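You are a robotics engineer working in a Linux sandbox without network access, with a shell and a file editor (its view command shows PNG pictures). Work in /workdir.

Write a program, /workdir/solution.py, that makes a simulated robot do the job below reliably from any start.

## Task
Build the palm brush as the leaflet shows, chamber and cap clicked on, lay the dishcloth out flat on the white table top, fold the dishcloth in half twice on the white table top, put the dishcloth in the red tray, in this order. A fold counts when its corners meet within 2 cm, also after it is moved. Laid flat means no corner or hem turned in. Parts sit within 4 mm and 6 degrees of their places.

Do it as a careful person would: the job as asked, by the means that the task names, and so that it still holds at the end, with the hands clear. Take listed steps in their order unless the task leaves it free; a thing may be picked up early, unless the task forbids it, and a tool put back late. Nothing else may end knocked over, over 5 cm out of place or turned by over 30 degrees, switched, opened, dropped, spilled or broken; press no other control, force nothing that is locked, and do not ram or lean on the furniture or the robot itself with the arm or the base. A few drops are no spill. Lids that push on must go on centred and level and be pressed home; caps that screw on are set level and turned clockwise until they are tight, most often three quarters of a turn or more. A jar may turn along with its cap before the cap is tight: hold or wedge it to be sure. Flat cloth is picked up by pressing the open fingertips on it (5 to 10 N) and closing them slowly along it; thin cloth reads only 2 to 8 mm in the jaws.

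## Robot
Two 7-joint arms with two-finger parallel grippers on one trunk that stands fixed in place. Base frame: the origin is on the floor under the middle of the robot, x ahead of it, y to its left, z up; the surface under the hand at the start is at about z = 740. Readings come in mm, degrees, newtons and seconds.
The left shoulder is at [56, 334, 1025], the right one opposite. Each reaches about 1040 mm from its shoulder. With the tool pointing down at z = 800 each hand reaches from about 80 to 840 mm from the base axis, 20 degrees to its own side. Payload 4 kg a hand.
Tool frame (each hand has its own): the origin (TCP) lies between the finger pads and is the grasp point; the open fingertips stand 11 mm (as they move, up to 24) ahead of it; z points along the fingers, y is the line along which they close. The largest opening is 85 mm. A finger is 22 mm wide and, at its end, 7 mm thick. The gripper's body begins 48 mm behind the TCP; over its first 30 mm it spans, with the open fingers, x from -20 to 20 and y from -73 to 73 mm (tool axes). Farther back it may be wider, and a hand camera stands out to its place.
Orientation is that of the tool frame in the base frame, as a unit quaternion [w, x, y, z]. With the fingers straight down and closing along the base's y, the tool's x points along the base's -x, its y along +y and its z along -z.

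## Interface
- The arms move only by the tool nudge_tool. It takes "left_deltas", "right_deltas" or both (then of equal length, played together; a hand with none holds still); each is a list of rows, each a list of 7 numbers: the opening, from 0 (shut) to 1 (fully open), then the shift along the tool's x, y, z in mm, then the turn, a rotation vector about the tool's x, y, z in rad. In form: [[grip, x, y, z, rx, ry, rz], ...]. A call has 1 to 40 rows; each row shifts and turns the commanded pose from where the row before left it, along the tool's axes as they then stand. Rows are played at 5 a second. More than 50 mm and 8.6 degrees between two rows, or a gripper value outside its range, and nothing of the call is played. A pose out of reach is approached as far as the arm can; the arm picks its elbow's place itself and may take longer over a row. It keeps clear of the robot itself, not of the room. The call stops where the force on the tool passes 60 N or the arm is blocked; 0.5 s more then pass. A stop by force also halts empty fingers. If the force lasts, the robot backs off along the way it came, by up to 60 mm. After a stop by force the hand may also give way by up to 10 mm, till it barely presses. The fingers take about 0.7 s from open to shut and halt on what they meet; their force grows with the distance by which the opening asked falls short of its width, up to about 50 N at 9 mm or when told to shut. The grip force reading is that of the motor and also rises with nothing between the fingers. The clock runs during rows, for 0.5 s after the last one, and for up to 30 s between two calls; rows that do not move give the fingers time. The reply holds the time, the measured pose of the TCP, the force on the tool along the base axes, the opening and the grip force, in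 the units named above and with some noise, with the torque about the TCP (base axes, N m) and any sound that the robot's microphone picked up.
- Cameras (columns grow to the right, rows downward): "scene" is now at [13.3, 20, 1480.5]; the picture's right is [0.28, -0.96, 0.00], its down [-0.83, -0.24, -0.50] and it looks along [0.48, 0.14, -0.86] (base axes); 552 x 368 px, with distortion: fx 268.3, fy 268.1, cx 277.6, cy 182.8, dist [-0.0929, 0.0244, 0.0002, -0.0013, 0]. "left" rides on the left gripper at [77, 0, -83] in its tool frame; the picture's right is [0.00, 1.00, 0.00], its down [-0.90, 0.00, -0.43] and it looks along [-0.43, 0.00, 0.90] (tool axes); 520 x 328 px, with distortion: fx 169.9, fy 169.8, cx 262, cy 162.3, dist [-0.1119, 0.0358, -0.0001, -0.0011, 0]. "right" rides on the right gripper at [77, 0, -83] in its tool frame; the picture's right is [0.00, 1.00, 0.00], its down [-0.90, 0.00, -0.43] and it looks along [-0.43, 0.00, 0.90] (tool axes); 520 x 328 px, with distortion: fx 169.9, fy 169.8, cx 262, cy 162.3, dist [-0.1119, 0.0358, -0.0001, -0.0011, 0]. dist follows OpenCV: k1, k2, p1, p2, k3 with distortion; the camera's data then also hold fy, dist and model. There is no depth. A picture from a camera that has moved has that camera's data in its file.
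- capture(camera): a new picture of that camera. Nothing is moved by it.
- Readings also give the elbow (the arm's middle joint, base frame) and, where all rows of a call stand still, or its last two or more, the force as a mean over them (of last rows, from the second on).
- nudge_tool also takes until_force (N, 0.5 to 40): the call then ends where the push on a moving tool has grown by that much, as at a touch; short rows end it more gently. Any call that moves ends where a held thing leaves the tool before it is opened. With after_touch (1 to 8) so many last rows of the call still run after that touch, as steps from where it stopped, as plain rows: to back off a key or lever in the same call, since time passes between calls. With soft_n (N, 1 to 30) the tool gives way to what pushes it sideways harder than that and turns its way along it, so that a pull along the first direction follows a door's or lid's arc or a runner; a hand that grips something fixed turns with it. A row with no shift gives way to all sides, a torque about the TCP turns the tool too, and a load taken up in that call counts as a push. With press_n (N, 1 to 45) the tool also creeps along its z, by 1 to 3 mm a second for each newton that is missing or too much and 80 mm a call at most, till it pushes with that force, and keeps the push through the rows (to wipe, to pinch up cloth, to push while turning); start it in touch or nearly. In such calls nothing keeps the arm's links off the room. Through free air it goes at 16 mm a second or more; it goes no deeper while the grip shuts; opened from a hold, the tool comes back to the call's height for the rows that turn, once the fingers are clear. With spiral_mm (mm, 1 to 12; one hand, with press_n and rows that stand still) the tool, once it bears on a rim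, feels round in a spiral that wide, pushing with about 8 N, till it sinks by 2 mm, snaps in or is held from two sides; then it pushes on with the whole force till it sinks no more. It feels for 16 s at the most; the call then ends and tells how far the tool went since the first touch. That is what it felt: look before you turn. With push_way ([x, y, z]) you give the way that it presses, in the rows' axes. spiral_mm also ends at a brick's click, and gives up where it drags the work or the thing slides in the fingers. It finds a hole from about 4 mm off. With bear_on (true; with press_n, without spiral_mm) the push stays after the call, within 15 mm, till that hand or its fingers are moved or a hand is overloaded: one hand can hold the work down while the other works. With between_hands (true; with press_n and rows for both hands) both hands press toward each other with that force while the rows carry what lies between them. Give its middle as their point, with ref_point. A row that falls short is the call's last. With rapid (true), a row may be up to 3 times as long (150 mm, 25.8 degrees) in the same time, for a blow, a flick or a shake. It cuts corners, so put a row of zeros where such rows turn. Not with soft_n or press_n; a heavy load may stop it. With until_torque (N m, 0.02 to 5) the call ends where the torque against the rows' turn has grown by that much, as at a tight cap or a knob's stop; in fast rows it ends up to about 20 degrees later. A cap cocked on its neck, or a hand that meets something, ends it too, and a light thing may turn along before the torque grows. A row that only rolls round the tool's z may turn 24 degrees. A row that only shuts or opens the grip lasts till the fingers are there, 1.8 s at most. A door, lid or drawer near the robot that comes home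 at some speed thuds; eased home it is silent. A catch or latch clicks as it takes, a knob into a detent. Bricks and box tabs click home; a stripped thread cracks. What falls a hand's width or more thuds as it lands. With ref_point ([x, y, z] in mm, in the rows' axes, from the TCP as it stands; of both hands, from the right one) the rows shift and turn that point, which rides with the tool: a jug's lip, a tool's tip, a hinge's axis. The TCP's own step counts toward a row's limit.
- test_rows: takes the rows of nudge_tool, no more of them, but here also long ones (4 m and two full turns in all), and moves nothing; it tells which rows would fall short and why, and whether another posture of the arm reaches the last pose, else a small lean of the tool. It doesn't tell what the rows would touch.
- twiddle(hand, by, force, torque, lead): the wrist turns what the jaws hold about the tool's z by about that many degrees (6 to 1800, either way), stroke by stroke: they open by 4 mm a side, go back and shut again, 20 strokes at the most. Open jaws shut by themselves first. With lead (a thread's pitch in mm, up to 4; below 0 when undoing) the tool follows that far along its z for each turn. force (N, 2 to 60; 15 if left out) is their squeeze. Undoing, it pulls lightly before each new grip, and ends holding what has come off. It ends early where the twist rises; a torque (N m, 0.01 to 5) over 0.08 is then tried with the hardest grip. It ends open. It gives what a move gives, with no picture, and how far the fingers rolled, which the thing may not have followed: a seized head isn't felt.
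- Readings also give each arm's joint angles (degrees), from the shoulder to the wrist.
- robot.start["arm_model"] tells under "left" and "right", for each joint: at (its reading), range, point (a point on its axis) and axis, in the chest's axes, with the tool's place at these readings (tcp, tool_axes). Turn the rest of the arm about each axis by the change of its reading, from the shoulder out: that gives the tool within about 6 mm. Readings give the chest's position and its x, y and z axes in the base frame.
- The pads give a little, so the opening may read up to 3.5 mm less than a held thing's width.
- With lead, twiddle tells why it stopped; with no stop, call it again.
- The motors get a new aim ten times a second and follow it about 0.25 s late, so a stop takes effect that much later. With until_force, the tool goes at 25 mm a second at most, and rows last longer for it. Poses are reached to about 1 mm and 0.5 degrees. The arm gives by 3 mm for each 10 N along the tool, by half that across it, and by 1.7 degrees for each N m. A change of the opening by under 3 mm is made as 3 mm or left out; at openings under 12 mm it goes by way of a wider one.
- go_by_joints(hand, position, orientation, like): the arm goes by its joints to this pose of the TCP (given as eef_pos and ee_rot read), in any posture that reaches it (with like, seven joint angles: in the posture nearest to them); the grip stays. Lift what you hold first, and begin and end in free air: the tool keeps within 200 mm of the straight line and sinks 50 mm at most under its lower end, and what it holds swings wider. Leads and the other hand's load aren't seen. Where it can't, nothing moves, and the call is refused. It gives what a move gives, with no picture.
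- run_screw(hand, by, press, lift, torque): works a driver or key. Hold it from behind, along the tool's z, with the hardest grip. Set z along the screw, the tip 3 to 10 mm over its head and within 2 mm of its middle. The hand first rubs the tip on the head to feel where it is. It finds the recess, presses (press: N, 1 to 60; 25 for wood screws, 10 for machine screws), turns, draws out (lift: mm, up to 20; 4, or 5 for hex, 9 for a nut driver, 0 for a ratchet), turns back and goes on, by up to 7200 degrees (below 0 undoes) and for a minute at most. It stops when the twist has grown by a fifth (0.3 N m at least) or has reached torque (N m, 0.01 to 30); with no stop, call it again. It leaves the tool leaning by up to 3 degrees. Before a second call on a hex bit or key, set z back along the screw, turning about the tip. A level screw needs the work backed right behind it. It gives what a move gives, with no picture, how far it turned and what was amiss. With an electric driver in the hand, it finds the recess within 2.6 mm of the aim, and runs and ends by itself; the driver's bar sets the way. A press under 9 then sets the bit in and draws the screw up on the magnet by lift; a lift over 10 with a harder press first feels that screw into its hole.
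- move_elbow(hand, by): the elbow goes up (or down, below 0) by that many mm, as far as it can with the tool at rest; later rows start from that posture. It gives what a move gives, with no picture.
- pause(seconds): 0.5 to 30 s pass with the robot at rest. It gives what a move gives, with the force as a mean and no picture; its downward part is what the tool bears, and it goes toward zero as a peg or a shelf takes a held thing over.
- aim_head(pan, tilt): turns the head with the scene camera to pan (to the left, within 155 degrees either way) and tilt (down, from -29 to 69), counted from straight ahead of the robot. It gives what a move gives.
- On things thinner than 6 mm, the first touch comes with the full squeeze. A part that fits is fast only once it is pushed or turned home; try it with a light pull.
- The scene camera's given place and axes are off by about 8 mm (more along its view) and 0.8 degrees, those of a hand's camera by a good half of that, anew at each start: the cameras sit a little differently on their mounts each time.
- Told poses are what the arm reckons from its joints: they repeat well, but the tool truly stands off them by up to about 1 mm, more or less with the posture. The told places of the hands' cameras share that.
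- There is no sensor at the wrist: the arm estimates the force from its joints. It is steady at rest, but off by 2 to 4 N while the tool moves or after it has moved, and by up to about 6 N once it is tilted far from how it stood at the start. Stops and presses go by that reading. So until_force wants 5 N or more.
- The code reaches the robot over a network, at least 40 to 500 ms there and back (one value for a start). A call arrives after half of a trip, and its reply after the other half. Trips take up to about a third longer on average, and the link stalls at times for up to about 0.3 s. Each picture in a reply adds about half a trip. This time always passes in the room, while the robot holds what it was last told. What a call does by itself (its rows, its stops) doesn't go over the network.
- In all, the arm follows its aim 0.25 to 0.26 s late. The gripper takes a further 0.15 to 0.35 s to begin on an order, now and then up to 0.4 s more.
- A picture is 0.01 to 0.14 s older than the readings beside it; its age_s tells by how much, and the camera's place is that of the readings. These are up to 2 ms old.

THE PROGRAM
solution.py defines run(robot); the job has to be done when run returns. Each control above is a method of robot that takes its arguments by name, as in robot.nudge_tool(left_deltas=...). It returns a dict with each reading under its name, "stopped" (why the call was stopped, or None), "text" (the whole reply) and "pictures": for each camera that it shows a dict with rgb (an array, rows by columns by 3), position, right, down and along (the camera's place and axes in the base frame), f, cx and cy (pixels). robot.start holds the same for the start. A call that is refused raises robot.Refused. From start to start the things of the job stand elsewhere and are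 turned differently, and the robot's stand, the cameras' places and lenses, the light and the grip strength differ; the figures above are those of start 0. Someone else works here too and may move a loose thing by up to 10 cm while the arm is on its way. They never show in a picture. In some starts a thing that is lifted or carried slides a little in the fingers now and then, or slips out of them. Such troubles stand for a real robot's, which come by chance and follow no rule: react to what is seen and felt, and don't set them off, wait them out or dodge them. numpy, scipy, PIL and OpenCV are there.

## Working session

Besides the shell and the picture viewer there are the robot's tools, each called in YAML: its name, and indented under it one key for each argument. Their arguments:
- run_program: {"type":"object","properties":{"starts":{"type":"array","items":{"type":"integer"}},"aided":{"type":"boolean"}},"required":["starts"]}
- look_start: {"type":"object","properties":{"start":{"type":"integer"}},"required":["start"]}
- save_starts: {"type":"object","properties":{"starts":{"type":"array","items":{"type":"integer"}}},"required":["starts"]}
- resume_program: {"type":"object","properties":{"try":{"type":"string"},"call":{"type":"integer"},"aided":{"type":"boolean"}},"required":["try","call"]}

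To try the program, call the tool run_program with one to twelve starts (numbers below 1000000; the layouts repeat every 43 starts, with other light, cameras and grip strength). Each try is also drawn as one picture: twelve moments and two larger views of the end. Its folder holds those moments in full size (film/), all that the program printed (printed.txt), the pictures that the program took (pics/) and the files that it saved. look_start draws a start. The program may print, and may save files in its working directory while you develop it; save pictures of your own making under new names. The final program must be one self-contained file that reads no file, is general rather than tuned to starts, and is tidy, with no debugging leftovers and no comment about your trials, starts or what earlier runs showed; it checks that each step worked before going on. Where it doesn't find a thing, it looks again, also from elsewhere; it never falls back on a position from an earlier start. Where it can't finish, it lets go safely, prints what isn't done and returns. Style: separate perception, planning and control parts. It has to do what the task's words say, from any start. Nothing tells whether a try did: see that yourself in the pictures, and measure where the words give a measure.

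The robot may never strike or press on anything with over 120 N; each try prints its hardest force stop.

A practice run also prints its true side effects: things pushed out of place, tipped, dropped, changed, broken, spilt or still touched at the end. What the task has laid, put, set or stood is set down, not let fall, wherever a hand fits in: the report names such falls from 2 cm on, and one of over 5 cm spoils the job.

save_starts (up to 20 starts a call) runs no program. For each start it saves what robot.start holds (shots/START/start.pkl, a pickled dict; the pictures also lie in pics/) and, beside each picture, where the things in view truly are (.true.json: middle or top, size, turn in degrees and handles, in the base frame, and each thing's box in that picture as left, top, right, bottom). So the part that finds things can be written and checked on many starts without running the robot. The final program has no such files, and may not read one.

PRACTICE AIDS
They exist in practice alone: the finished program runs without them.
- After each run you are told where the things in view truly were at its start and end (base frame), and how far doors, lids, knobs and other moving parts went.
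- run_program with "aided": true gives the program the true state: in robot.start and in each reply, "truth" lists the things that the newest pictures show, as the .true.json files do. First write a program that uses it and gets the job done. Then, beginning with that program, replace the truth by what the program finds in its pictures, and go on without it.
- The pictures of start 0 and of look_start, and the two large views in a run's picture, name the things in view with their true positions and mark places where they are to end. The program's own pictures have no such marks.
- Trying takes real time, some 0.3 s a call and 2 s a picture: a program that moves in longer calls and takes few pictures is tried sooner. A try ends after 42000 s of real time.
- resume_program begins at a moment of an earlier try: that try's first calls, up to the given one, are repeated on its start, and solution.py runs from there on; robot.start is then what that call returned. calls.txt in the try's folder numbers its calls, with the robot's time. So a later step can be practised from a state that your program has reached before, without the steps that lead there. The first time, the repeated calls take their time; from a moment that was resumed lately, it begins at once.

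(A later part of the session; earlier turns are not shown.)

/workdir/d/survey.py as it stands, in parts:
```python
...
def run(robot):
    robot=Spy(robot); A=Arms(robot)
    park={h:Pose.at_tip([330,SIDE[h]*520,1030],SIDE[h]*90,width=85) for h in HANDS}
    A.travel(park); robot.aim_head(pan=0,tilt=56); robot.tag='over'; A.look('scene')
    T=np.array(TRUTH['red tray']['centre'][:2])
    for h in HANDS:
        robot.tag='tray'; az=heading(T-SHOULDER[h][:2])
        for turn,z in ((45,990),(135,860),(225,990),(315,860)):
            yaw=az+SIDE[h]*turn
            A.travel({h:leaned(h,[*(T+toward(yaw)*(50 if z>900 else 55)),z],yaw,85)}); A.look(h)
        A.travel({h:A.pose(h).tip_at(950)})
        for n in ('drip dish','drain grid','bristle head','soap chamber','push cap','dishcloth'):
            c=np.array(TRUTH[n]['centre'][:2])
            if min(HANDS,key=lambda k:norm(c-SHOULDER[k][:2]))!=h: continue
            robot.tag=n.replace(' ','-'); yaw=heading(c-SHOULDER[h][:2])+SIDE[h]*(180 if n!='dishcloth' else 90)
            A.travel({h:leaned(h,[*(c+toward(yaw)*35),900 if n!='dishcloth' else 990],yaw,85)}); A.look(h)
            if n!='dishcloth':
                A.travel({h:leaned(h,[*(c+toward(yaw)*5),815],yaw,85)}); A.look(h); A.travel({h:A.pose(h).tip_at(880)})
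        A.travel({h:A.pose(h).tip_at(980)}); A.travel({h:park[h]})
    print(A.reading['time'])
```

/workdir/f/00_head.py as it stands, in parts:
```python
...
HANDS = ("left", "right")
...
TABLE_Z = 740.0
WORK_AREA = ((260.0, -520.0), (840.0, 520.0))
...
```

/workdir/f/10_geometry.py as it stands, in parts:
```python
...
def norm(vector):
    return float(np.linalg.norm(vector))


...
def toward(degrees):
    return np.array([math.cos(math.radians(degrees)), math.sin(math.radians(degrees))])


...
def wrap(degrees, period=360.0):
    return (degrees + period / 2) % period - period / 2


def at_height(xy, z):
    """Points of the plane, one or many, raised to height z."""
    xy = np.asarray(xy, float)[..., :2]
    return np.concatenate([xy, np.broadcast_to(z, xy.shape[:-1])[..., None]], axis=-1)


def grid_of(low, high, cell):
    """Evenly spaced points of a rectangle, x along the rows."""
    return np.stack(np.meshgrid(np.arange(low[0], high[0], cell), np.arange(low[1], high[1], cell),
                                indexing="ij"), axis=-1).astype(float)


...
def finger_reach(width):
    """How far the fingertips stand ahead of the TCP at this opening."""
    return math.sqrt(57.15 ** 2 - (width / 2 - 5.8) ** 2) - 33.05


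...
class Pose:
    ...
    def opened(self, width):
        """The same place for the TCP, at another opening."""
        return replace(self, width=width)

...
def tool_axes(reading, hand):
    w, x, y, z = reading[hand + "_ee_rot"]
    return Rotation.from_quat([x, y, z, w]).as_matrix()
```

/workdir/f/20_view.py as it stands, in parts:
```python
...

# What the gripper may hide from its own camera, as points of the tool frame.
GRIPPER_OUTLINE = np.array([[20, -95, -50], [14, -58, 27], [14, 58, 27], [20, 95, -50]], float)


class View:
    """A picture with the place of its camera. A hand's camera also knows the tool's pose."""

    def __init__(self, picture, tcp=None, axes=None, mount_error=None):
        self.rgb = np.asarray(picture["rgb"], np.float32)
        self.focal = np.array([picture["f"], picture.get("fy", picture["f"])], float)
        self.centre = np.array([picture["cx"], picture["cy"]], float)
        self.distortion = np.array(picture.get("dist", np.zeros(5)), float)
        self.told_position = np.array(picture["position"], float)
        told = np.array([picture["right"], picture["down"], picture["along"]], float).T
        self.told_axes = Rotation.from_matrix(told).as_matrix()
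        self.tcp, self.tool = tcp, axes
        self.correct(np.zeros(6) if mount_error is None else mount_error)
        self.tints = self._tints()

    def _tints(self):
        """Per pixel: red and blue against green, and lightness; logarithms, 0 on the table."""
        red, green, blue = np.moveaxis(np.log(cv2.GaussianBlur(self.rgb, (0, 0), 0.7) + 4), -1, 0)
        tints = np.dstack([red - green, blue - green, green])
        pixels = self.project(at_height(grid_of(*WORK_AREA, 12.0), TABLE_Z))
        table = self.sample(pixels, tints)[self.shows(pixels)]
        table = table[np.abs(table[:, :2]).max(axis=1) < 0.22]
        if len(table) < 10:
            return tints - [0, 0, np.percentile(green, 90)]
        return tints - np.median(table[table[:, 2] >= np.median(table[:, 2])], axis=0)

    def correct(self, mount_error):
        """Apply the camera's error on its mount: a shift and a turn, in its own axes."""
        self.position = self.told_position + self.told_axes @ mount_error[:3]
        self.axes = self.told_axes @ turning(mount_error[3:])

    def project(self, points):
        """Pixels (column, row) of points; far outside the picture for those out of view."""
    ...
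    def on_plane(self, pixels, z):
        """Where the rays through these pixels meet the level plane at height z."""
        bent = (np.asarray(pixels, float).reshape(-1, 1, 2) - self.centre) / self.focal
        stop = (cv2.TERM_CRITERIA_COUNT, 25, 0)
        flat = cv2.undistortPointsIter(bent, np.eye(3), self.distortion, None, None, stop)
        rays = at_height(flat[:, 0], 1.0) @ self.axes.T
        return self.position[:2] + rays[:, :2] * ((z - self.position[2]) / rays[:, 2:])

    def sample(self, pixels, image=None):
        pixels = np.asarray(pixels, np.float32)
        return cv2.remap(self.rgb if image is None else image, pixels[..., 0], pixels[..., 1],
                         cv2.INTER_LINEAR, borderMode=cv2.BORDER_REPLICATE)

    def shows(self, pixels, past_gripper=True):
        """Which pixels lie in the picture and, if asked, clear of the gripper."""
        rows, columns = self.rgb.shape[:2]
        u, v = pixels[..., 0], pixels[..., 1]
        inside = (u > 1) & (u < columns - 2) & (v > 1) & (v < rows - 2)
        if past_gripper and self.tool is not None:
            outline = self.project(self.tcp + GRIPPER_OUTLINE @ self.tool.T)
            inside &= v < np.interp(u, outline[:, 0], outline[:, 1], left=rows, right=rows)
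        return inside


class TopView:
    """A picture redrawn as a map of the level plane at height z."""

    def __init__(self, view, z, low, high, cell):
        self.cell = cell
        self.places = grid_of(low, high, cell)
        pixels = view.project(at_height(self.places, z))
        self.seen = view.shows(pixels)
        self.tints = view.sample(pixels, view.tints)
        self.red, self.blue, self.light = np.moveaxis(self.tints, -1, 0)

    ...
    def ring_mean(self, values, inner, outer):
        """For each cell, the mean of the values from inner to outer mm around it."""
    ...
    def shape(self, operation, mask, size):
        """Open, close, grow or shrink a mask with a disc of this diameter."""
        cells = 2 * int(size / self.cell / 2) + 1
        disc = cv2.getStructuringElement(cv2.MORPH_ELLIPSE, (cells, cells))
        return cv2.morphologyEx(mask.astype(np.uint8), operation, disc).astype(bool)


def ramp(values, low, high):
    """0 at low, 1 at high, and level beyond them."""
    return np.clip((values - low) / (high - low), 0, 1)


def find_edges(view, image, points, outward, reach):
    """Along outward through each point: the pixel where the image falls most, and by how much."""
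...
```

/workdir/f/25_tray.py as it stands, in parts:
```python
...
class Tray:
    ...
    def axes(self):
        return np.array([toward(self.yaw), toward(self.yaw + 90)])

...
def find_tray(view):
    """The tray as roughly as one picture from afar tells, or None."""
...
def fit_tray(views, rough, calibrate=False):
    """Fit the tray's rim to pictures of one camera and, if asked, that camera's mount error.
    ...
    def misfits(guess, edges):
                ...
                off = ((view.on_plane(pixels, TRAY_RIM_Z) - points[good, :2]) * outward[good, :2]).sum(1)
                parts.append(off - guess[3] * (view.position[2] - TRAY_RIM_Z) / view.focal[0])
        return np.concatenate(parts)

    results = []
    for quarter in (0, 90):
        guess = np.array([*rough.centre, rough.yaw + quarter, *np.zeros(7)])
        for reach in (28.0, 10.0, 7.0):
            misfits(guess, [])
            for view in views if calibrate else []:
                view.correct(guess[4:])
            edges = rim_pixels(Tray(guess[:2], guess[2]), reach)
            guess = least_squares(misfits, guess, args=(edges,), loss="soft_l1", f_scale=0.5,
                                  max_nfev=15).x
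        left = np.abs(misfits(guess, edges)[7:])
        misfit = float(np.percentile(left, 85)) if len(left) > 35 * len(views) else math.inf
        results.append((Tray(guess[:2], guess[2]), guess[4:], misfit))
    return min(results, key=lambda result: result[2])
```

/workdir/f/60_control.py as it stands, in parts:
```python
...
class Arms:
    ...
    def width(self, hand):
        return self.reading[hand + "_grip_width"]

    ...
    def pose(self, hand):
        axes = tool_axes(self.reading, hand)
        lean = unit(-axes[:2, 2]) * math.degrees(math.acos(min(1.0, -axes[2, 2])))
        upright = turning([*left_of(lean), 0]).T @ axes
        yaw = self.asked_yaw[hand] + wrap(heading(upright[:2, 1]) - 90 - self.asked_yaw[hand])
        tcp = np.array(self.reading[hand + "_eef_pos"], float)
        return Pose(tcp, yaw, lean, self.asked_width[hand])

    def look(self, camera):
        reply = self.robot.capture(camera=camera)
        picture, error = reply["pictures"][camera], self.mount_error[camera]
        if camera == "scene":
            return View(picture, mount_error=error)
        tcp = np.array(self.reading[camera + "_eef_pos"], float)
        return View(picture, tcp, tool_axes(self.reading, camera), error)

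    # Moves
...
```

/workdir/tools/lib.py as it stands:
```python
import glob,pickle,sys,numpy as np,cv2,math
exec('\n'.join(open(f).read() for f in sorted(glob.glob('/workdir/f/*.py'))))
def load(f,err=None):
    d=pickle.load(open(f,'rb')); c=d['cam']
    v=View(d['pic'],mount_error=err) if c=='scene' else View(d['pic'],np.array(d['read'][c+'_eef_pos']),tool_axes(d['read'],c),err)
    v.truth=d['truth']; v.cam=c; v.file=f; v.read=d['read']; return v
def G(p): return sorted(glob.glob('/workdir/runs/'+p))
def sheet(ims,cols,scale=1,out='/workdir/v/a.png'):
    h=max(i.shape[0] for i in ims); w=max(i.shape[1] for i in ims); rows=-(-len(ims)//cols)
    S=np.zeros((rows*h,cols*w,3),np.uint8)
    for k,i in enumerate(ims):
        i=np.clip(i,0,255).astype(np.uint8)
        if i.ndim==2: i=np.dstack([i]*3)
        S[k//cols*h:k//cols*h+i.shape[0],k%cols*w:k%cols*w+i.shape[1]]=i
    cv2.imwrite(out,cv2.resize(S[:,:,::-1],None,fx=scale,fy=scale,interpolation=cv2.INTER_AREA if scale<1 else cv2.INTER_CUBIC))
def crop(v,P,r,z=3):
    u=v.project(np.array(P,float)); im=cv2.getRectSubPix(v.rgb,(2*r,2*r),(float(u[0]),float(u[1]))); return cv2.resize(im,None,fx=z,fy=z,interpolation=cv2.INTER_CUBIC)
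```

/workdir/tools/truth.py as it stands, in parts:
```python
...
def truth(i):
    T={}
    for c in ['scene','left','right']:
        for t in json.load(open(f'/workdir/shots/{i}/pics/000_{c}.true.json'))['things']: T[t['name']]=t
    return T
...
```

View /workdir/v/a.png

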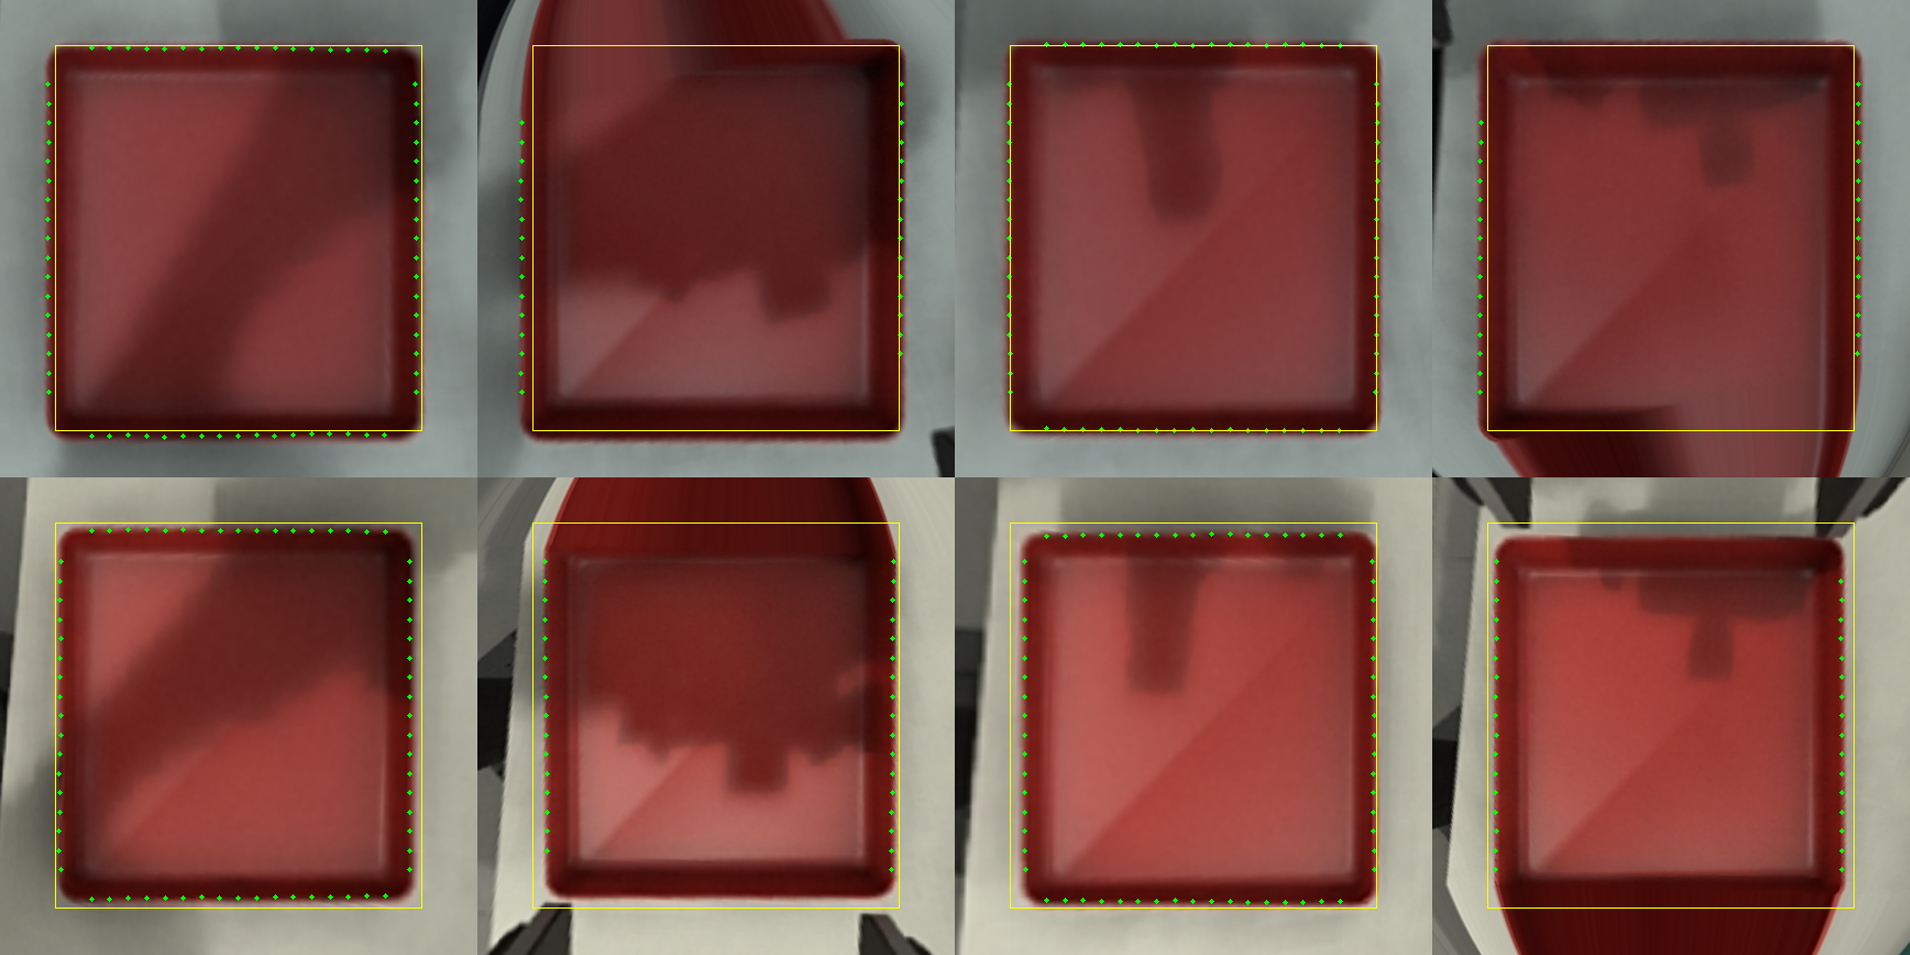

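```bash
cd /workdir && python - <<'E'
s=open('f/20_view.py').read()
s=s.replace('''# What the gripper may hide from its own camera, as points of the tool frame.
GRIPPER_OUTLINE = np.array([[20, -95, -50], [14, -58, 27], [14, 58, 27], [20, 95, -50]], float)


''','')
s=s.replace("def __init__(self, picture, tcp=None, axes=None, mount_error=None):","def __init__(self, picture, mount_error, tool=None):")
s=s.replace('''        self.tcp, self.tool = tcp, axes
        self.correct(np.zeros(6) if mount_error is None else mount_error)
''','''        self.correct(mount_error)
        self.last_row = self._gripper_rows(tool)
''')
s=s.replace('''    def _tints(self):''','''    def _gripper_rows(self, tool):
        """For each column, the row where the gripper may begin."""
        rows, columns = self.rgb.shape[:2]
        if tool is None:
            return np.full(columns, rows - 2.0)
        half, tip = tool.width / 2, finger_reach(tool.width) + 5
        outline = np.array([[22, -100, -50], [15, -half - 16, tip], [15, half + 16, tip], [22, 100, -50],
                            [15, 5 - half, tip], [15, half - 5, tip], [22, 0, -38]])
        u, v = self.project(tool.tcp + outline @ tool.axes.T).T
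        last = np.interp(np.arange(columns), u[:4], v[:4], left=rows, right=rows)
        last[int(u[4]):int(u[5])] = v[6]
        return np.minimum(last, rows - 2.0)

    def _tints(self):''')
a=s.index('    def shows('); b=s.index('class TopView')
s=s[:a]+'''    def shows(self, pixels):
        """Which pixels lie in the picture and clear of the gripper."""
        u, v = pixels[..., 0], pixels[..., 1]
        column = np.clip(u, 0, len(self.last_row) - 1).astype(int)
        return (u > 1) & (u < len(self.last_row) - 2) & (v > 1) & (v < self.last_row[column])


'''+s[b:]
s=s.replace('''"""A picture with the place of its camera. A hand's camera also knows the tool's pose."""''','''"""A picture with the place of its camera; tool is the pose of the hand that carries it."""''')
open('f/20_view.py','w').write(s)
s=open('f/60_control.py').read()
s=s.replace('''        picture, error = reply["pictures"][camera], self.mount_error[camera]
        if camera == "scene":
            return View(picture, mount_error=error)
        tcp = np.array(self.reading[camera + "_eef_pos"], float)
        return View(picture, tcp, tool_axes(self.reading, camera), error)
''','''        tool = None if camera == "scene" else self.pose(camera).opened(self.width(camera))
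        return View(reply["pictures"][camera], self.mount_error[camera], tool)
''')
open('f/60_control.py','w').write(s)
s=open('tools/lib.py').read()
a=s.index('def load'); b=s.index('def G')
s=s[:a]+'''class _T: pass
def load(f,err=None):
    d=pickle.load(open(f,'rb')); c=d['cam']; t=None
    if err is None: err=d.get('err',np.zeros(6))
    if c!='scene':
        t=_T(); t.tcp=np.array(d['read'][c+'_eef_pos']); t.axes=tool_axes(d['read'],c); t.width=d['read'][c+'_grip_width']
    v=View(d['pic'],err,t); v.truth=d['truth']; v.cam=c; v.file=f; v.read=d['read']; v.tool=t; return v
np.set_printoptions(precision=2,suppress=True,linewidth=150)
'''+s[b:]
open('tools/lib.py','w').write(s)
s=open('f/25_tray.py').read()
s=s.replace('''            misfits(guess, [])
''','')
s=s.replace('''        misfit = float(np.percentile(left, 85)) if len(left) > 35 * len(views) else math.inf
''','''        shown = sum(view.shows(view.project(Tray(guess[:2], guess[2]).rim()[0])).sum() for view in views)
        misfit = float(np.percentile(left, 90)) if len(left) > max(0.85 * shown, 30) else math.inf
''')
open('f/25_tray.py','w').write(s)
E
cat > f/27_parts.py <<'E'
@dataclass(frozen=True)
class Part:
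    """A round part of the brush. Heights count from the table."""

    name: str
    diameter: float
    height: float
    edge_diameter: float  # of the circle that shows best from above
    edge_height: float
    grip_height: float = 0.0  # of the fingertips when they take it
    seat_height: float = 0.0  # of its underside in the finished brush
    clicks: bool = False

    def likeness(self, top):
        """How much each cell of a top view has this part's colour, from 0 to 1."""
        red, blue, light = top.red, top.blue, top.light
        if self is GRID:
            return (ramp(light, -0.4, -0.7) * ramp(np.abs(red + 0.04), 0.2, 0.1)
                    * ramp(blue, -0.02, 0.03) * ramp(blue, 0.25, 0.15))
        if self is HEAD:
            return ramp(red - blue, 0.25, 0.42) * ramp(red - blue, 1.05, 0.85) * ramp(blue, -0.08, -0.18)
        if self is CHAMBER:
            return ramp(red, -0.2, -0.45) * ramp(blue, 0.3, 0.18)
        return ramp(red - blue, 0.6, 0.95) * ramp(blue, -0.2, -0.35)

    def outline_image(self, view):
        """An image that falls from inside to outside across the part's edge."""
        red, blue, light = np.moveaxis(view.tints, -1, 0)
        if self is DISH or self is GRID:
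            return -light
        return -red if self is CHAMBER else red - blue


DISH = Part("drip dish", 76, 33, 59, 33)
GRID = Part("drain grid", 55, 16, 55, 16, 9, 8)
HEAD = Part("bristle head", 54, 36, 54, 28, 18, 24)
CHAMBER = Part("soap chamber", 48, 38, 48, 36, 22, 53, clicks=True)
CAP = Part("push cap", 34, 20, 34, 17, 10, 85, clicks=True)
BRUSH = (DISH, GRID, HEAD, CHAMBER, CAP)


def part_scores(top, part):
    """How well the part fits at each cell of a top view; about 1 where it stands."""
    radius = part.diameter / 2
    plain = ramp(np.hypot(top.red, top.blue), 0.2, 0.1)
    if part is DISH:
        light = np.clip(top.light, -0.6, 0.3)
        rim = top.ring_mean(light * plain - 0.6 * (1 - plain), radius - 7, radius - 2)
        within = top.ring_mean(light, radius - 22, radius - 12)
        around = top.ring_mean(light, radius + 3, radius + 10)
        return (rim - np.maximum(within, around)) / 0.25 * top.ring_mean(plain, 0, radius) ** 2
    like = part.likeness(top)
    bare = top.ring_mean(plain * ramp(top.light, -0.6, -0.35), radius + 12, radius + 26)
    fill = top.ring_mean(like, 12 if part is CHAMBER else 0, radius - 4)
    return (fill - top.ring_mean(like, radius + 8, radius + 20)) * ramp(bare, 0.0, 0.5)


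def find_part(view, part, area=WORK_AREA, base=TABLE_Z, avoid=()):
    """The rough place of a part within an area, or None. Places in avoid are passed over."""
    low, high = np.array(area[0], float), np.array(area[1], float)
    height = part.height if part is DISH else 0.6 * part.height
    top = TopView(view, base + height, low - 60, high + 60, 2.5)
    scores = part_scores(top, part) * ((top.places >= low) & (top.places <= high)).all(axis=-1)
    for place in avoid:
        scores[np.linalg.norm(top.places - place, axis=-1) < 35] = 0
    best = np.unravel_index(scores.argmax(), scores.shape)
    return top.places[best] if scores[best] > 0.45 else None


def fit_circle(view, part, rough, base=TABLE_Z):
    """The centre of a part seen from straight above, or None if its edge does not fit."""
    image, z = part.outline_image(view), base + part.edge_height
    outward = np.array([toward(angle) for angle in range(0, 360, 5)])
    centre, radius = np.asarray(rough, float), part.edge_diameter / 2
    for reach in (8.0, 4.5, 3.5):
        pixels, contrast = find_edges(view, image, at_height(centre + outward * radius, z),
                                      at_height(outward, 0.0), reach)
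        good = contrast > 0.25 * np.percentile(contrast, 70)
        if good.sum() < 40:
            return None
        points = view.on_plane(pixels[good], z)
        fit = least_squares(lambda c: np.linalg.norm(points - c[:2], axis=1) - c[2], [*centre, radius],
                            loss="cauchy", f_scale=0.5)
        centre, radius = fit.x[:2], fit.x[2]
    fit_circle.info = (radius - part.edge_diameter / 2, np.percentile(np.abs(fit.fun), 75), good.sum())
    if abs(radius - part.edge_diameter / 2) > 2.5 or np.percentile(np.abs(fit.fun), 70) > 1.0:
        return None
    return centre
E
cat > /tmp/a.py <<'E'
exec(open('/workdir/tools/lib.py').read())
import time,os
CAL={}
for d in G('058_*'):
    o=load(glob.glob(d+'/*over*')[0]); r=find_tray(o); t=o.truth['red tray']
    print(d[-8:],r.centre-t['centre'][:2],round(wrap(r.yaw-t['yaw'],90),1))
    for h in HANDS:
        V=[load(f) for f in sorted(glob.glob(d+f'/*tray_{h}.pkl'))]
        if len(V)<4: continue
        t0=time.time(); T,e,m=fit_tray(V,r,True); t=V[0].truth['red tray']; CAL[os.path.basename(d),h]=e
        print('   ',h,T.centre-t['centre'][:2],round(wrap(T.yaw-t['yaw'],180),1),e,round(m,2),round(time.time()-t0,1))
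    for p in BRUSH:
        c=find_part(o,p); s=f'      {p.name:13s} {None if c is None else c-o.truth[p.name]["centre"][:2]}'
        for f in sorted(glob.glob(d+f'/*{p.name.replace(" ","-")}*')):
            v=load(f); v=load(f,CAL[os.path.basename(d),v.cam]); tc=np.array(v.truth[p.name]['centre'][:2])
            c=find_part(v,p,(tc-110,tc+110)); fit_circle.info=None; c2=None if c is None else fit_circle(v,p,c)
            s+=f' | {v.cam[0]} {None if c is None else c-tc} {None if c2 is None else c2-tc} {np.array(fit_circle.info)}'
        print(s)
pickle.dump(CAL,open('/workdir/v/cal.pkl','wb'))
E
python /tmp/a.py
```

```text
_start14 [-9.08  9.75] -0.5
    left [-1.64  1.24] -0.4 [-0.32  4.1   3.73  0.02  0.67  0.11] 0.54 0.2
    right [-1.34  1.43] 0.4 [ 0.5  -2.62 -0.03  0.09  0.67 -0.08] 0.55 0.2
      drip dish     [-9.5  7.5] | r [-2.5  0. ] [-0.6  -0.18] [-1.15  0.57 70.  ] | r [0. 0.] [0.04 0.18] [-1.46  0.44 61.  ]
      drain grid    [-8.5  8.5] | l [-5.  5.] None [-3.34  1.87 66.  ] | l [0. 0.] None [-4.64  1.   59.  ]
      bristle head  [-12.    8.5] | l [-2.5  2.5] [-1.08  1.08] [-0.42  0.31 72.  ] | l [-7.5  2.5] [-1.3   1.29] [ 0.    0.86 72.  ]
      soap chamber  [-1.5 12.5] | l [-5.  0.] [-2.23  1.39] [-0.75  0.19 72.  ] | l [-5.   2.5] [-3.35  1.84] [-0.49  0.24 72.  ]
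      push cap      [-12.    7.5] | l [-2.5  0. ] [-1.36  0.92] [-1.19  0.18 72.  ] | l [-5.   2.5] [0.19 0.7 ] [-0.92  0.4  72.  ]
_start24 [-3.82  3.21] -0.0
    left [-0.98 -0.5 ] 0.1 [ 0.13  2.44 15.28 -0.26  0.02  0.18] 0.52 0.2
    right [-0.3  0.5] 0.8 [ 1.57  2.42 -6.58 -0.06  1.    0.09] 0.53 0.2
      drip dish     [-6.5 -2. ] | r [-2.5 -2.5] [-0.42 -2.47] [-1.03  0.5  71.  ] | r [ 0.  -2.5] [ 0.39 -1.69] [-1.28  0.61 57.  ]
      drain grid    [-5. -2.] | l [-2.5  2.5] None [-4.41  1.31 61.  ] | l [ 2.5 -2.5] None [-1.42  2.2  70.  ]
      bristle head  [-6.5 -0.5] | l [-5.  0.] [-1.03 -0.39] [-0.45  0.25 72.  ] | l [-7.5  0. ] [-1.56 -0.49] [-0.36  0.65 72.  ]
      soap chamber  [-2.5 -0.5] | l [-2.5  0. ] [-1.11 -0.69] [-0.6   0.18 72.  ] | l [-5.  0.] [-2.13  0.01] [-0.43  0.19 72.  ]
      push cap      [-7.5  1. ] | r [0. 0.] [-0.63 -0.4 ] [-1.05  0.23 72.  ] | r [-2.5 -2.5] [ 0.78 -0.51] [-0.53  0.64 72.  ]
8_start4 [ 1.63 10.34] 0.4
    left [-0.67  0.88] 0.4 [  2.61  -0.35 -13.55  -0.62  -0.5   -0.21] 0.58 0.2
    right [-0.51  0.93] 0.4 [-1.48  3.65  6.41 -0.02  0.57  0.17] 0.6 0.2
      drip dish     [2.5 8. ] | r [-2.5  0. ] [-1.18  0.3 ] [-1.33  0.41 64.  ] | r [0. 0.] [-0.56  0.79] [-1.5   0.18 58.  ]
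      drain grid    [ 3. 11.] | l [-2.5  2.5] None [-3.74  1.2  67.  ] | l [-2.5  5. ] None [-4.52  2.29 69.  ]
      bristle head  [ 2. 11.] | l [-2.5  0. ] [-0.07  0.96] [-0.76  0.5  72.  ] | l [-5.  0.] None [-0.38  1.24 72.  ]
      soap chamber  [ 4.  10.5] | l [-5.   2.5] [-0.86  1.07] [-0.84  0.43 72.  ] | l [-5.  0.] [-1.73  1.03] [-0.81  0.46 72.  ]
      push cap      [ 2.5 10.5] | l [-2.5  0. ] [-0.87  0.29] [-1.57  0.18 72.  ] | l [-2.5  0. ] [ 0.83 -0.54] [-1.08  0.7  72.  ]
8_start5 [ 6.79 -0.35] -0.2
    left [ 0.78 -0.32] -0.3 [-0.31  4.78 -2.13 -0.41  0.27  0.11] 0.57 0.2
    right [-1.49 -1.  ] -0.0 [ 0.02 -2.08  8.19 -0.15  0.15  0.01] 0.44 0.2
      drip dish     [ 7. -1.] | l [0. 0.] [ 0.63 -0.53] [-1.3   0.97 71.  ] | l [0. 0.] [0.77 0.08] [-1.58  0.19 64.  ]
      drain grid    [ 6.5 -3.5] | l [-2.5  5. ] None [-3.31  2.36 68.  ] | l [ 5.  -2.5] [ 3.32 -0.73] [-0.78  1.19 72.  ]
      bristle head  [ 8.  -2.5] | l [-2.5  0. ] [ 0.85 -0.56] [-0.43  0.23 72.  ] | l [-5.  0.] [1.24 0.11] [-0.26  0.54 72.  ]
      soap chamber  [ 7. -2.] | l [-2.5  0. ] [-0.13 -1.13] [-0.26  0.23 72.  ] | l [-2.5  2.5] [-1.02  1.  ] [-0.33  0.17 72.  ]
      push cap      [ 5.5 -4. ] | l [ 0.  -2.5] [ 1.47 -0.38] [-0.97  0.12 72.  ] | l [-2.5 -2.5] [ 2.2  -0.31] [-0.46  0.58 72.  ]
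8_start6 [2.63 5.66] 0.7
    left [1.33 0.86] 0.5 [2.69 0.23 1.42 0.04 0.67 0.28] 0.46 0.2
    right [ 0.61 -0.2 ] -0.0 [-2.09  2.49 -7.97 -0.52  0.13  0.1 ] 0.47 0.2
      drip dish     [2.5 6. ] | l [0. 0.] [0.61 0.43] [-1.47  0.45 72.  ] | l [0. 0.] [0.65 0.25] [-1.71  0.33 68.  ]
      drain grid    [0.5 7. ] | l [0.  2.5] None [-4.35  2.31 70.  ] | l [5. 0.] None [-0.88  1.66 72.  ]
      bristle head  [-2.  5.] | l [-2.5  0. ] [ 0.4  -0.44] [-0.64  0.37 72.  ] | l [-5.  -2.5] [ 0.38 -0.46] [-0.26  0.72 71.  ]
      soap chamber  [4.5 5.5] | l [0.  2.5] [1.4  0.72] [-0.49  0.28 72.  ] | l [-2.5  2.5] [-0.05  0.78] [-0.65  0.28 72.  ]
      push cap      [-1.  6.] | l [0. 0.] [1.29 0.44] [-1.36  0.22 72.  ] | l [-2.5  0. ] [ 2.56 -0.09] [-0.91  0.53 72.  ]
8_start7 [-8.5  0. ] 0.0
    left [-1.7  -0.34] -0.6 [-0.43 -0.18  4.86 -0.15 -0.02 -0.12] 0.57 0.2
    right [-1.53  0.47] 0.4 [ 0.1  -4.24  2.33 -0.32  0.59  0.04] 0.52 0.2
      drip dish     [-9.5  3. ] | r [-2.5  0. ] [-1.13 -0.13] [-1.24  0.54 68.  ] | r [0. 0.] [-0.45  0.55] [-1.26  0.45 68.  ]
      drain grid    [-11.5   0.5] | l [-5.  0.] None [-4.5   0.92 58.  ] | l [ 2.5 -2.5] None [-0.96  1.43 71.  ]
      bristle head  [-10.   0.] | l [-5.  0.] [-2.12 -0.81] [-0.14  0.22 72.  ] | l [-7.5 -2.5] [-1.93 -0.15] [-0.02  0.66 71.  ]
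      soap chamber  [-11.5  -1. ] | l [-5.  0.] [-1.89 -0.85] [-0.29  0.21 72.  ] | l [-7.5  0. ] [-3.95  0.08] [-0.13  0.32 72.  ]
      push cap      [-11.    2.5] | l [-2.5 -2.5] [-0.97 -0.44] [-1.04  0.17 72.  ] | l [-5.  0.] [ 0.06 -0.21] [-0.61  0.64 72.  ]
8_start8 [-10.81  -3.09] 0.8
    left [-1.61  1.77] 0.7 [ 1.81  0.21  9.1  -0.08  0.24  0.04] 0.49 0.2
    right [0.34 0.82] 0.8 [ 0.17  2.59  1.92 -0.24  0.04  0.04] 0.51 0.2
      drip dish     [-12.  -4.] | l [-2.5  0. ] [-0.67  0.89] [-1.46  0.46 72.  ] | l [0.  2.5] [-0.63  1.03] [-1.52  0.24 71.  ]
      drain grid    [-16.5  -3.5] | l [-2.5  2.5] None [-4.59  1.8  64.  ] | l [2.5 2.5] None [-2.95  2.02 66.  ]
      bristle head  [-14.5  -2.5] | r [0.  2.5] [ 0.31 -0.75] [-0.67  0.25 72.  ] | r [2.5 0. ] [ 0.28 -0.97] [-0.22  0.63 72.  ]
      soap chamber  [-10.5  -3. ] | r [0.  2.5] [-0.87 -0.54] [-0.79  0.52 70.  ] | r [-2.5 -2.5] [-1.15 -0.6 ] [-0.52  0.3  72.  ]
      push cap      [-17.  -6.] | l [-2.5  0. ] [-1.35  1.53] [-1.23  0.09 72.  ] | l [-5.  0.] [0.71 1.27] [-0.63  0.68 72.  ]
8_start9 [ 6.72 -7.32] -1.3
    left [-0.22 -0.76] -0.1 [ 0.04  5.93  8.48 -0.08  0.36  0.07] 0.56 0.2
      drip dish     [ 1.  -7.5]
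      drain grid    [  3.  -14.5] | l [-2.5  2.5] None [-4.74  1.26 60.  ] | l [2.5 0. ] None [-4.57  0.85 56.  ]
      bristle head  [  1.5 -11.5] | l [0. 0.] [-0.15 -1.48] [-0.41  0.28 72.  ] | l [-5.  -2.5] [-0.65 -0.78] [-0.29  0.51 71.  ]
      soap chamber  [ -1.5 -14.5] | l [-2.5  0. ] [-0.67 -0.73] [-0.49  0.15 72.  ] | l [-5.  0.] [-2.28  0.03] [-0.24  0.17 72.  ]
      push cap      [ -1.  -11.5] | l [ 0.  -2.5] [ 0.23 -1.16] [-1.1   0.14 72.  ] | l [-2.5 -2.5] [ 1.01 -0.94] [-0.8   0.25 72.  ]
```

```bash
cd /workdir && cat > /tmp/a.py <<'E'
exec(open('/workdir/tools/lib.py').read())
ims=[]
for f in G('058_*/*grid*')[::2][:6]:
    v=load(f); c=np.array(v.truth['drain grid']['centre'][:2]); P=at_height(c+grid_of([-50,-50],[50,50],0.4),756); u=v.project(P)
    t=v.sample(u,v.tints); ims+=[v.sample(u),np.dstack([255+t[...,2]*150]*3),np.dstack([128+(t[...,1]-t[...,0])*600]*3)]
sheet(ims,6,1)
E
python /tmp/a.py
```

```text
(no output)
```

View /workdir/v/a.png

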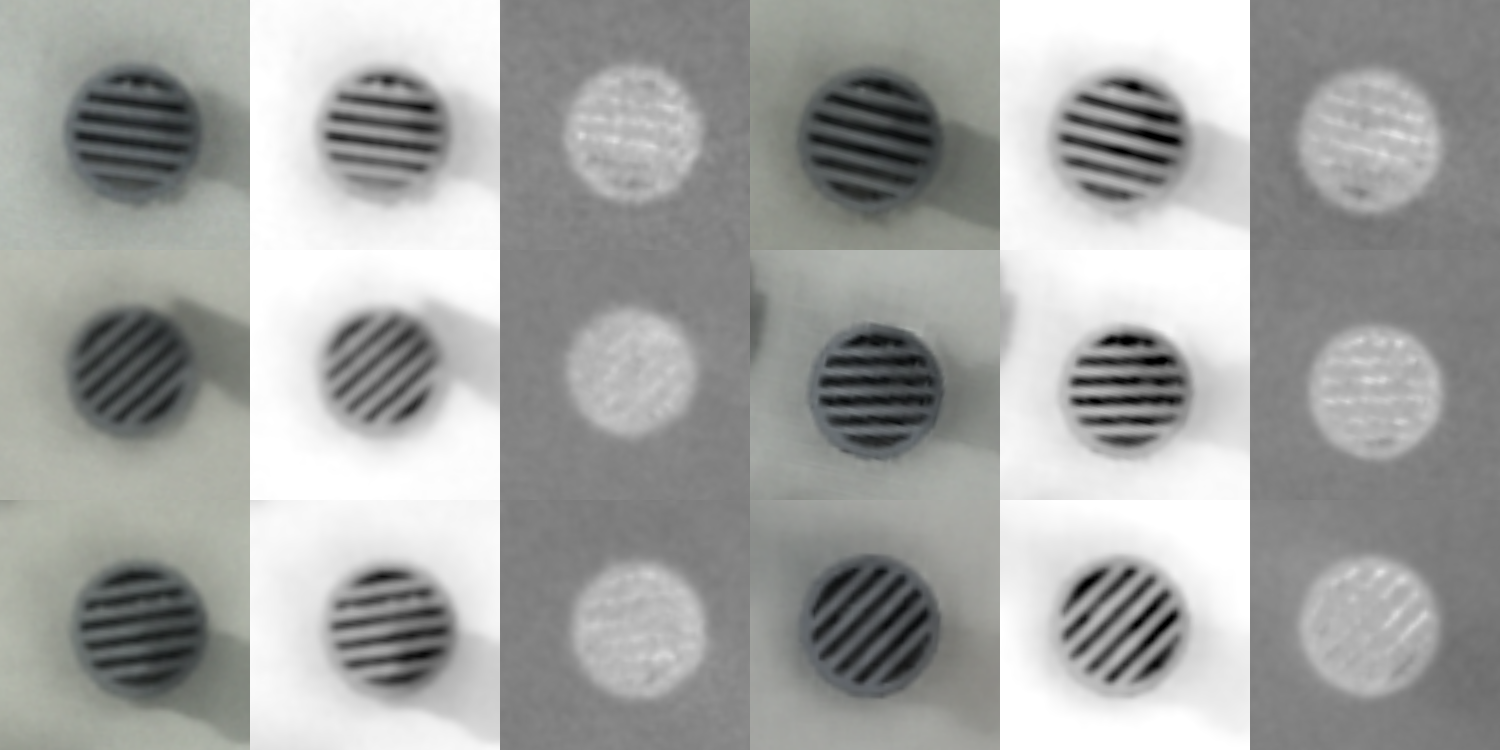

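```bash
cd /workdir && python - <<'E'
s=open('f/27_parts.py').read()
s=s.replace('''        if self is DISH or self is GRID:
            return -light
''','''        if self is DISH:
            return -light
        if self is GRID:
            return np.minimum(blue - red, 0.13)
''')
s=s.replace('DISH = Part("drip dish", 76, 33, 59, 33)','DISH = Part("drip dish", 76, 33, 57, 33)').replace('CAP = Part("push cap", 34, 20, 34, 17','CAP = Part("push cap", 34, 20, 32, 17').replace('55, 16, 55, 16','55, 16, 54, 16')
open('f/27_parts.py','w').write(s)
E
sed -n '/^def run/,$p' runs/006_start19/solution.py; cut -c1-260 runs/006_start19/printed.txt | head -40
```

```text
def run(robot):
    b=Bot(robot)
    t=T(robot.start)
    h='left'
    b.go('right',[450,-350,1000],down())
    d=np.array(t['drip dish']['centre'])
    R=down(-20)
    for n,w,tip in [('drain grid',55,749),('bristle head',54,758),('soap chamber',48,762),('push cap',34,750)]:
        c=t[n]['centre']; z=tip+reach(w)
        b.go(h,[c[0],c[1],900],R,min(1,(w+22)/85))
        b.go(h,[c[0],c[1],z+40],R)
        b.go(h,[c[0],c[1],z],R)
        b.go(h,None,None,(w-8)/85); st(b,h,'grip '+n)
        e=np.array(b.last[h+'_eef_pos'])-c; tr(b,n)
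        b.go(h,[c[0],c[1],900],R)
        b.go(h,[d[0],d[1],900],R)
        b.cap(h,'held_'+n.replace(' ','_'))
        top={'drain grid':773,'bristle head':773,'soap chamber':805,'push cap':835}[n]
        b.go(h,[d[0],d[1],z-740+top+8],R); b.cap(h); st(b,h,'over'); tr(b,n)
        b.go(h,[d[0],d[1],z-740+top-35],R,step=2,until_force=6); st(b,h,'touch'); tr(b,n)
        b.cap(h)
        if n in('soap chamber','push cap'):
            for f in (8,16,24,32,40):
                b.play(h,[[b.grip[h],0,0,0,0,0,0]]*8,press_n=f); st(b,h,f'press {f}'); tr(b,n)
        b.go(h,None,None,(w+12)/85); st(b,h,'open'); tr(b,n)
        p=b.pose(h)[0]
        b.go(h,p+[0,0,50],R); b.cap(h); tr(b,n); tr(b,'drip dish')
        b.go(h,[d[0],d[1],900],R)
    b.go(h,[d[0]-70,d[1],900],down(-20,-25),1); b.cap(h)
grip drain grid 8.3 [649.7, 206.9, 769.2] F [3.0, 1.1, 0.4] w 54.4 44.8 []
   truth drain grid ([650.0, 207.0, 748.0], 0, [740.0, 756.0])
over 13.1 [603.7, -53.6, 809.6] F [3.5, 1.0, -2.1] w 54.4 44.7 ['taken']
   truth drain grid ([604.0, -53.0, 788.0], 0, [780.0, 797.0])
touch 16.2 [604.2, -54.1, 793.8] F [1.1, 0.4, -1.0] w 54.4 44.3 ["stopped in row 12 (left hand): the force on the tool changed by as much as was asked; the commanded pose now lies on the row's line, as far along as the tool got"]
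   truth drain grid ([605.0, -54.0, 773.0], 0, [764.0, 781.0])
open 17.2 [603.2, -54.4, 793.7] F [2.1, 0.6, 0.5] w 67.3 0.0 []
   truth drain grid ([604.0, -54.0, 756.0], 0, [748.0, 764.0])
   truth drain grid ([604.0, -54.0, 756.0], 0, [748.0, 764.0])
   truth drip dish ([604.0, -54.0, 756.0], 0, [740.0, 773.0])
grip bristle head 26.2 [572.4, 322.6, 778.2] F [1.5, 1.4, -1.6] w 53.0 36.1 []
   truth bristle head ([572.0, 323.0, 758.0], 0, [740.0, 776.0])
over 31.3 [603.8, -54.2, 820.8] F [1.8, 0.8, 1.0] w 53.0 36.0 ['taken']
   truth bristle head ([604.0, -54.0, 801.0], 0, [783.0, 819.0])
touch 34.6 [603.9, -54.7, 802.3] F [2.2, 2.8, 0.4] w 53.0 35.2 ["stopped in row 13 (left hand): the force on the tool changed by as much as was asked; the commanded pose now lies on the row's line, as far along as the tool got"]
   truth bristle head ([604.0, -54.0, 782.0], 0, [764.0, 800.0])
open 35.8 [604.0, -54.7, 802.2] F [2.4, 2.7, -0.2] w 66.0 0.0 []
   truth bristle head ([604.0, -54.0, 782.0], 0, [764.0, 800.0])
   truth bristle head ([604.0, -54.0, 782.0], 0, [764.0, 800.0])
   truth drip dish ([604.0, -54.0, 756.0], 0, [740.0, 773.0])
grip soap chamber 43.2 [538.3, 141.0, 783.3] F [1.5, 0.9, 0.1] w 47.6 45.0 []
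   truth soap chamber ([539.0, 141.0, 759.0], 0, [740.0, 778.0])
over 47.4 [604.2, -54.0, 856.8] F [0.3, 1.1, -1.3] w 47.6 44.5 ['taken']
   truth soap chamber ([605.0, -54.0, 833.0], 0, [814.0, 852.0])
touch 50.5 [604.3, -54.8, 837.9] F [0.1, 1.5, 0.5] w 47.6 44.9 ["stopped in row 13 (left hand): the force on the tool changed by as much as was asked; the commanded pose now lies on the row's line, as far along as the tool got"]
   truth soap chamber ([605.0, -55.0, 813.0], 0, [794.0, 832.0])
press 8 52.7 [604.5, -55.0, 837.7] F [-0.9, 1.7, 7.9] w 47.6 44.8 []
   truth soap chamber ([606.0, -55.0, 813.0], 0, [794.0, 832.0])
press 16 54.9 [604.7, -55.0, 837.6] F [-1.9, 4.4, 16.9] w 47.6 45.1 []
   truth soap chamber ([606.0, -55.0, 813.0], 0, [794.0, 832.0])
press 24 57.2 [605.2, -55.5, 837.1] F [-3.7, 6.3, 24.1] w 47.6 45.1 []
   truth soap chamber ([606.0, -55.0, 813.0], 1, [794.0, 832.0])
press 32 59.3 [606.9, -56.5, 827.3] F [0.0, 3.3, 28.6] w 46.2 40.5 ['heard: snap']
   truth soap chamber ([606.0, -56.0, 812.0], 0, [793.0, 831.0])
press 40 61.6 [607.9, -57.0, 822.2] F [-3.9, 5.5, 40.6] w 46.2 39.8 []
   truth soap chamber ([607.0, -56.0, 812.0], 0, [793.0, 831.0])
open 63.6 [607.9, -56.8, 822.3] F [1.1, -0.7, 0.8] w 60.5 0.1 []
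   truth soap chamber ([607.0, -56.0, 812.0], 0, [793.0, 831.0])
   truth soap chamber ([607.0, -56.0, 812.0], 0, [793.0, 831.0])
   truth drip dish ([604.0, -54.0, 756.0], 0, [740.0, 773.0])
```

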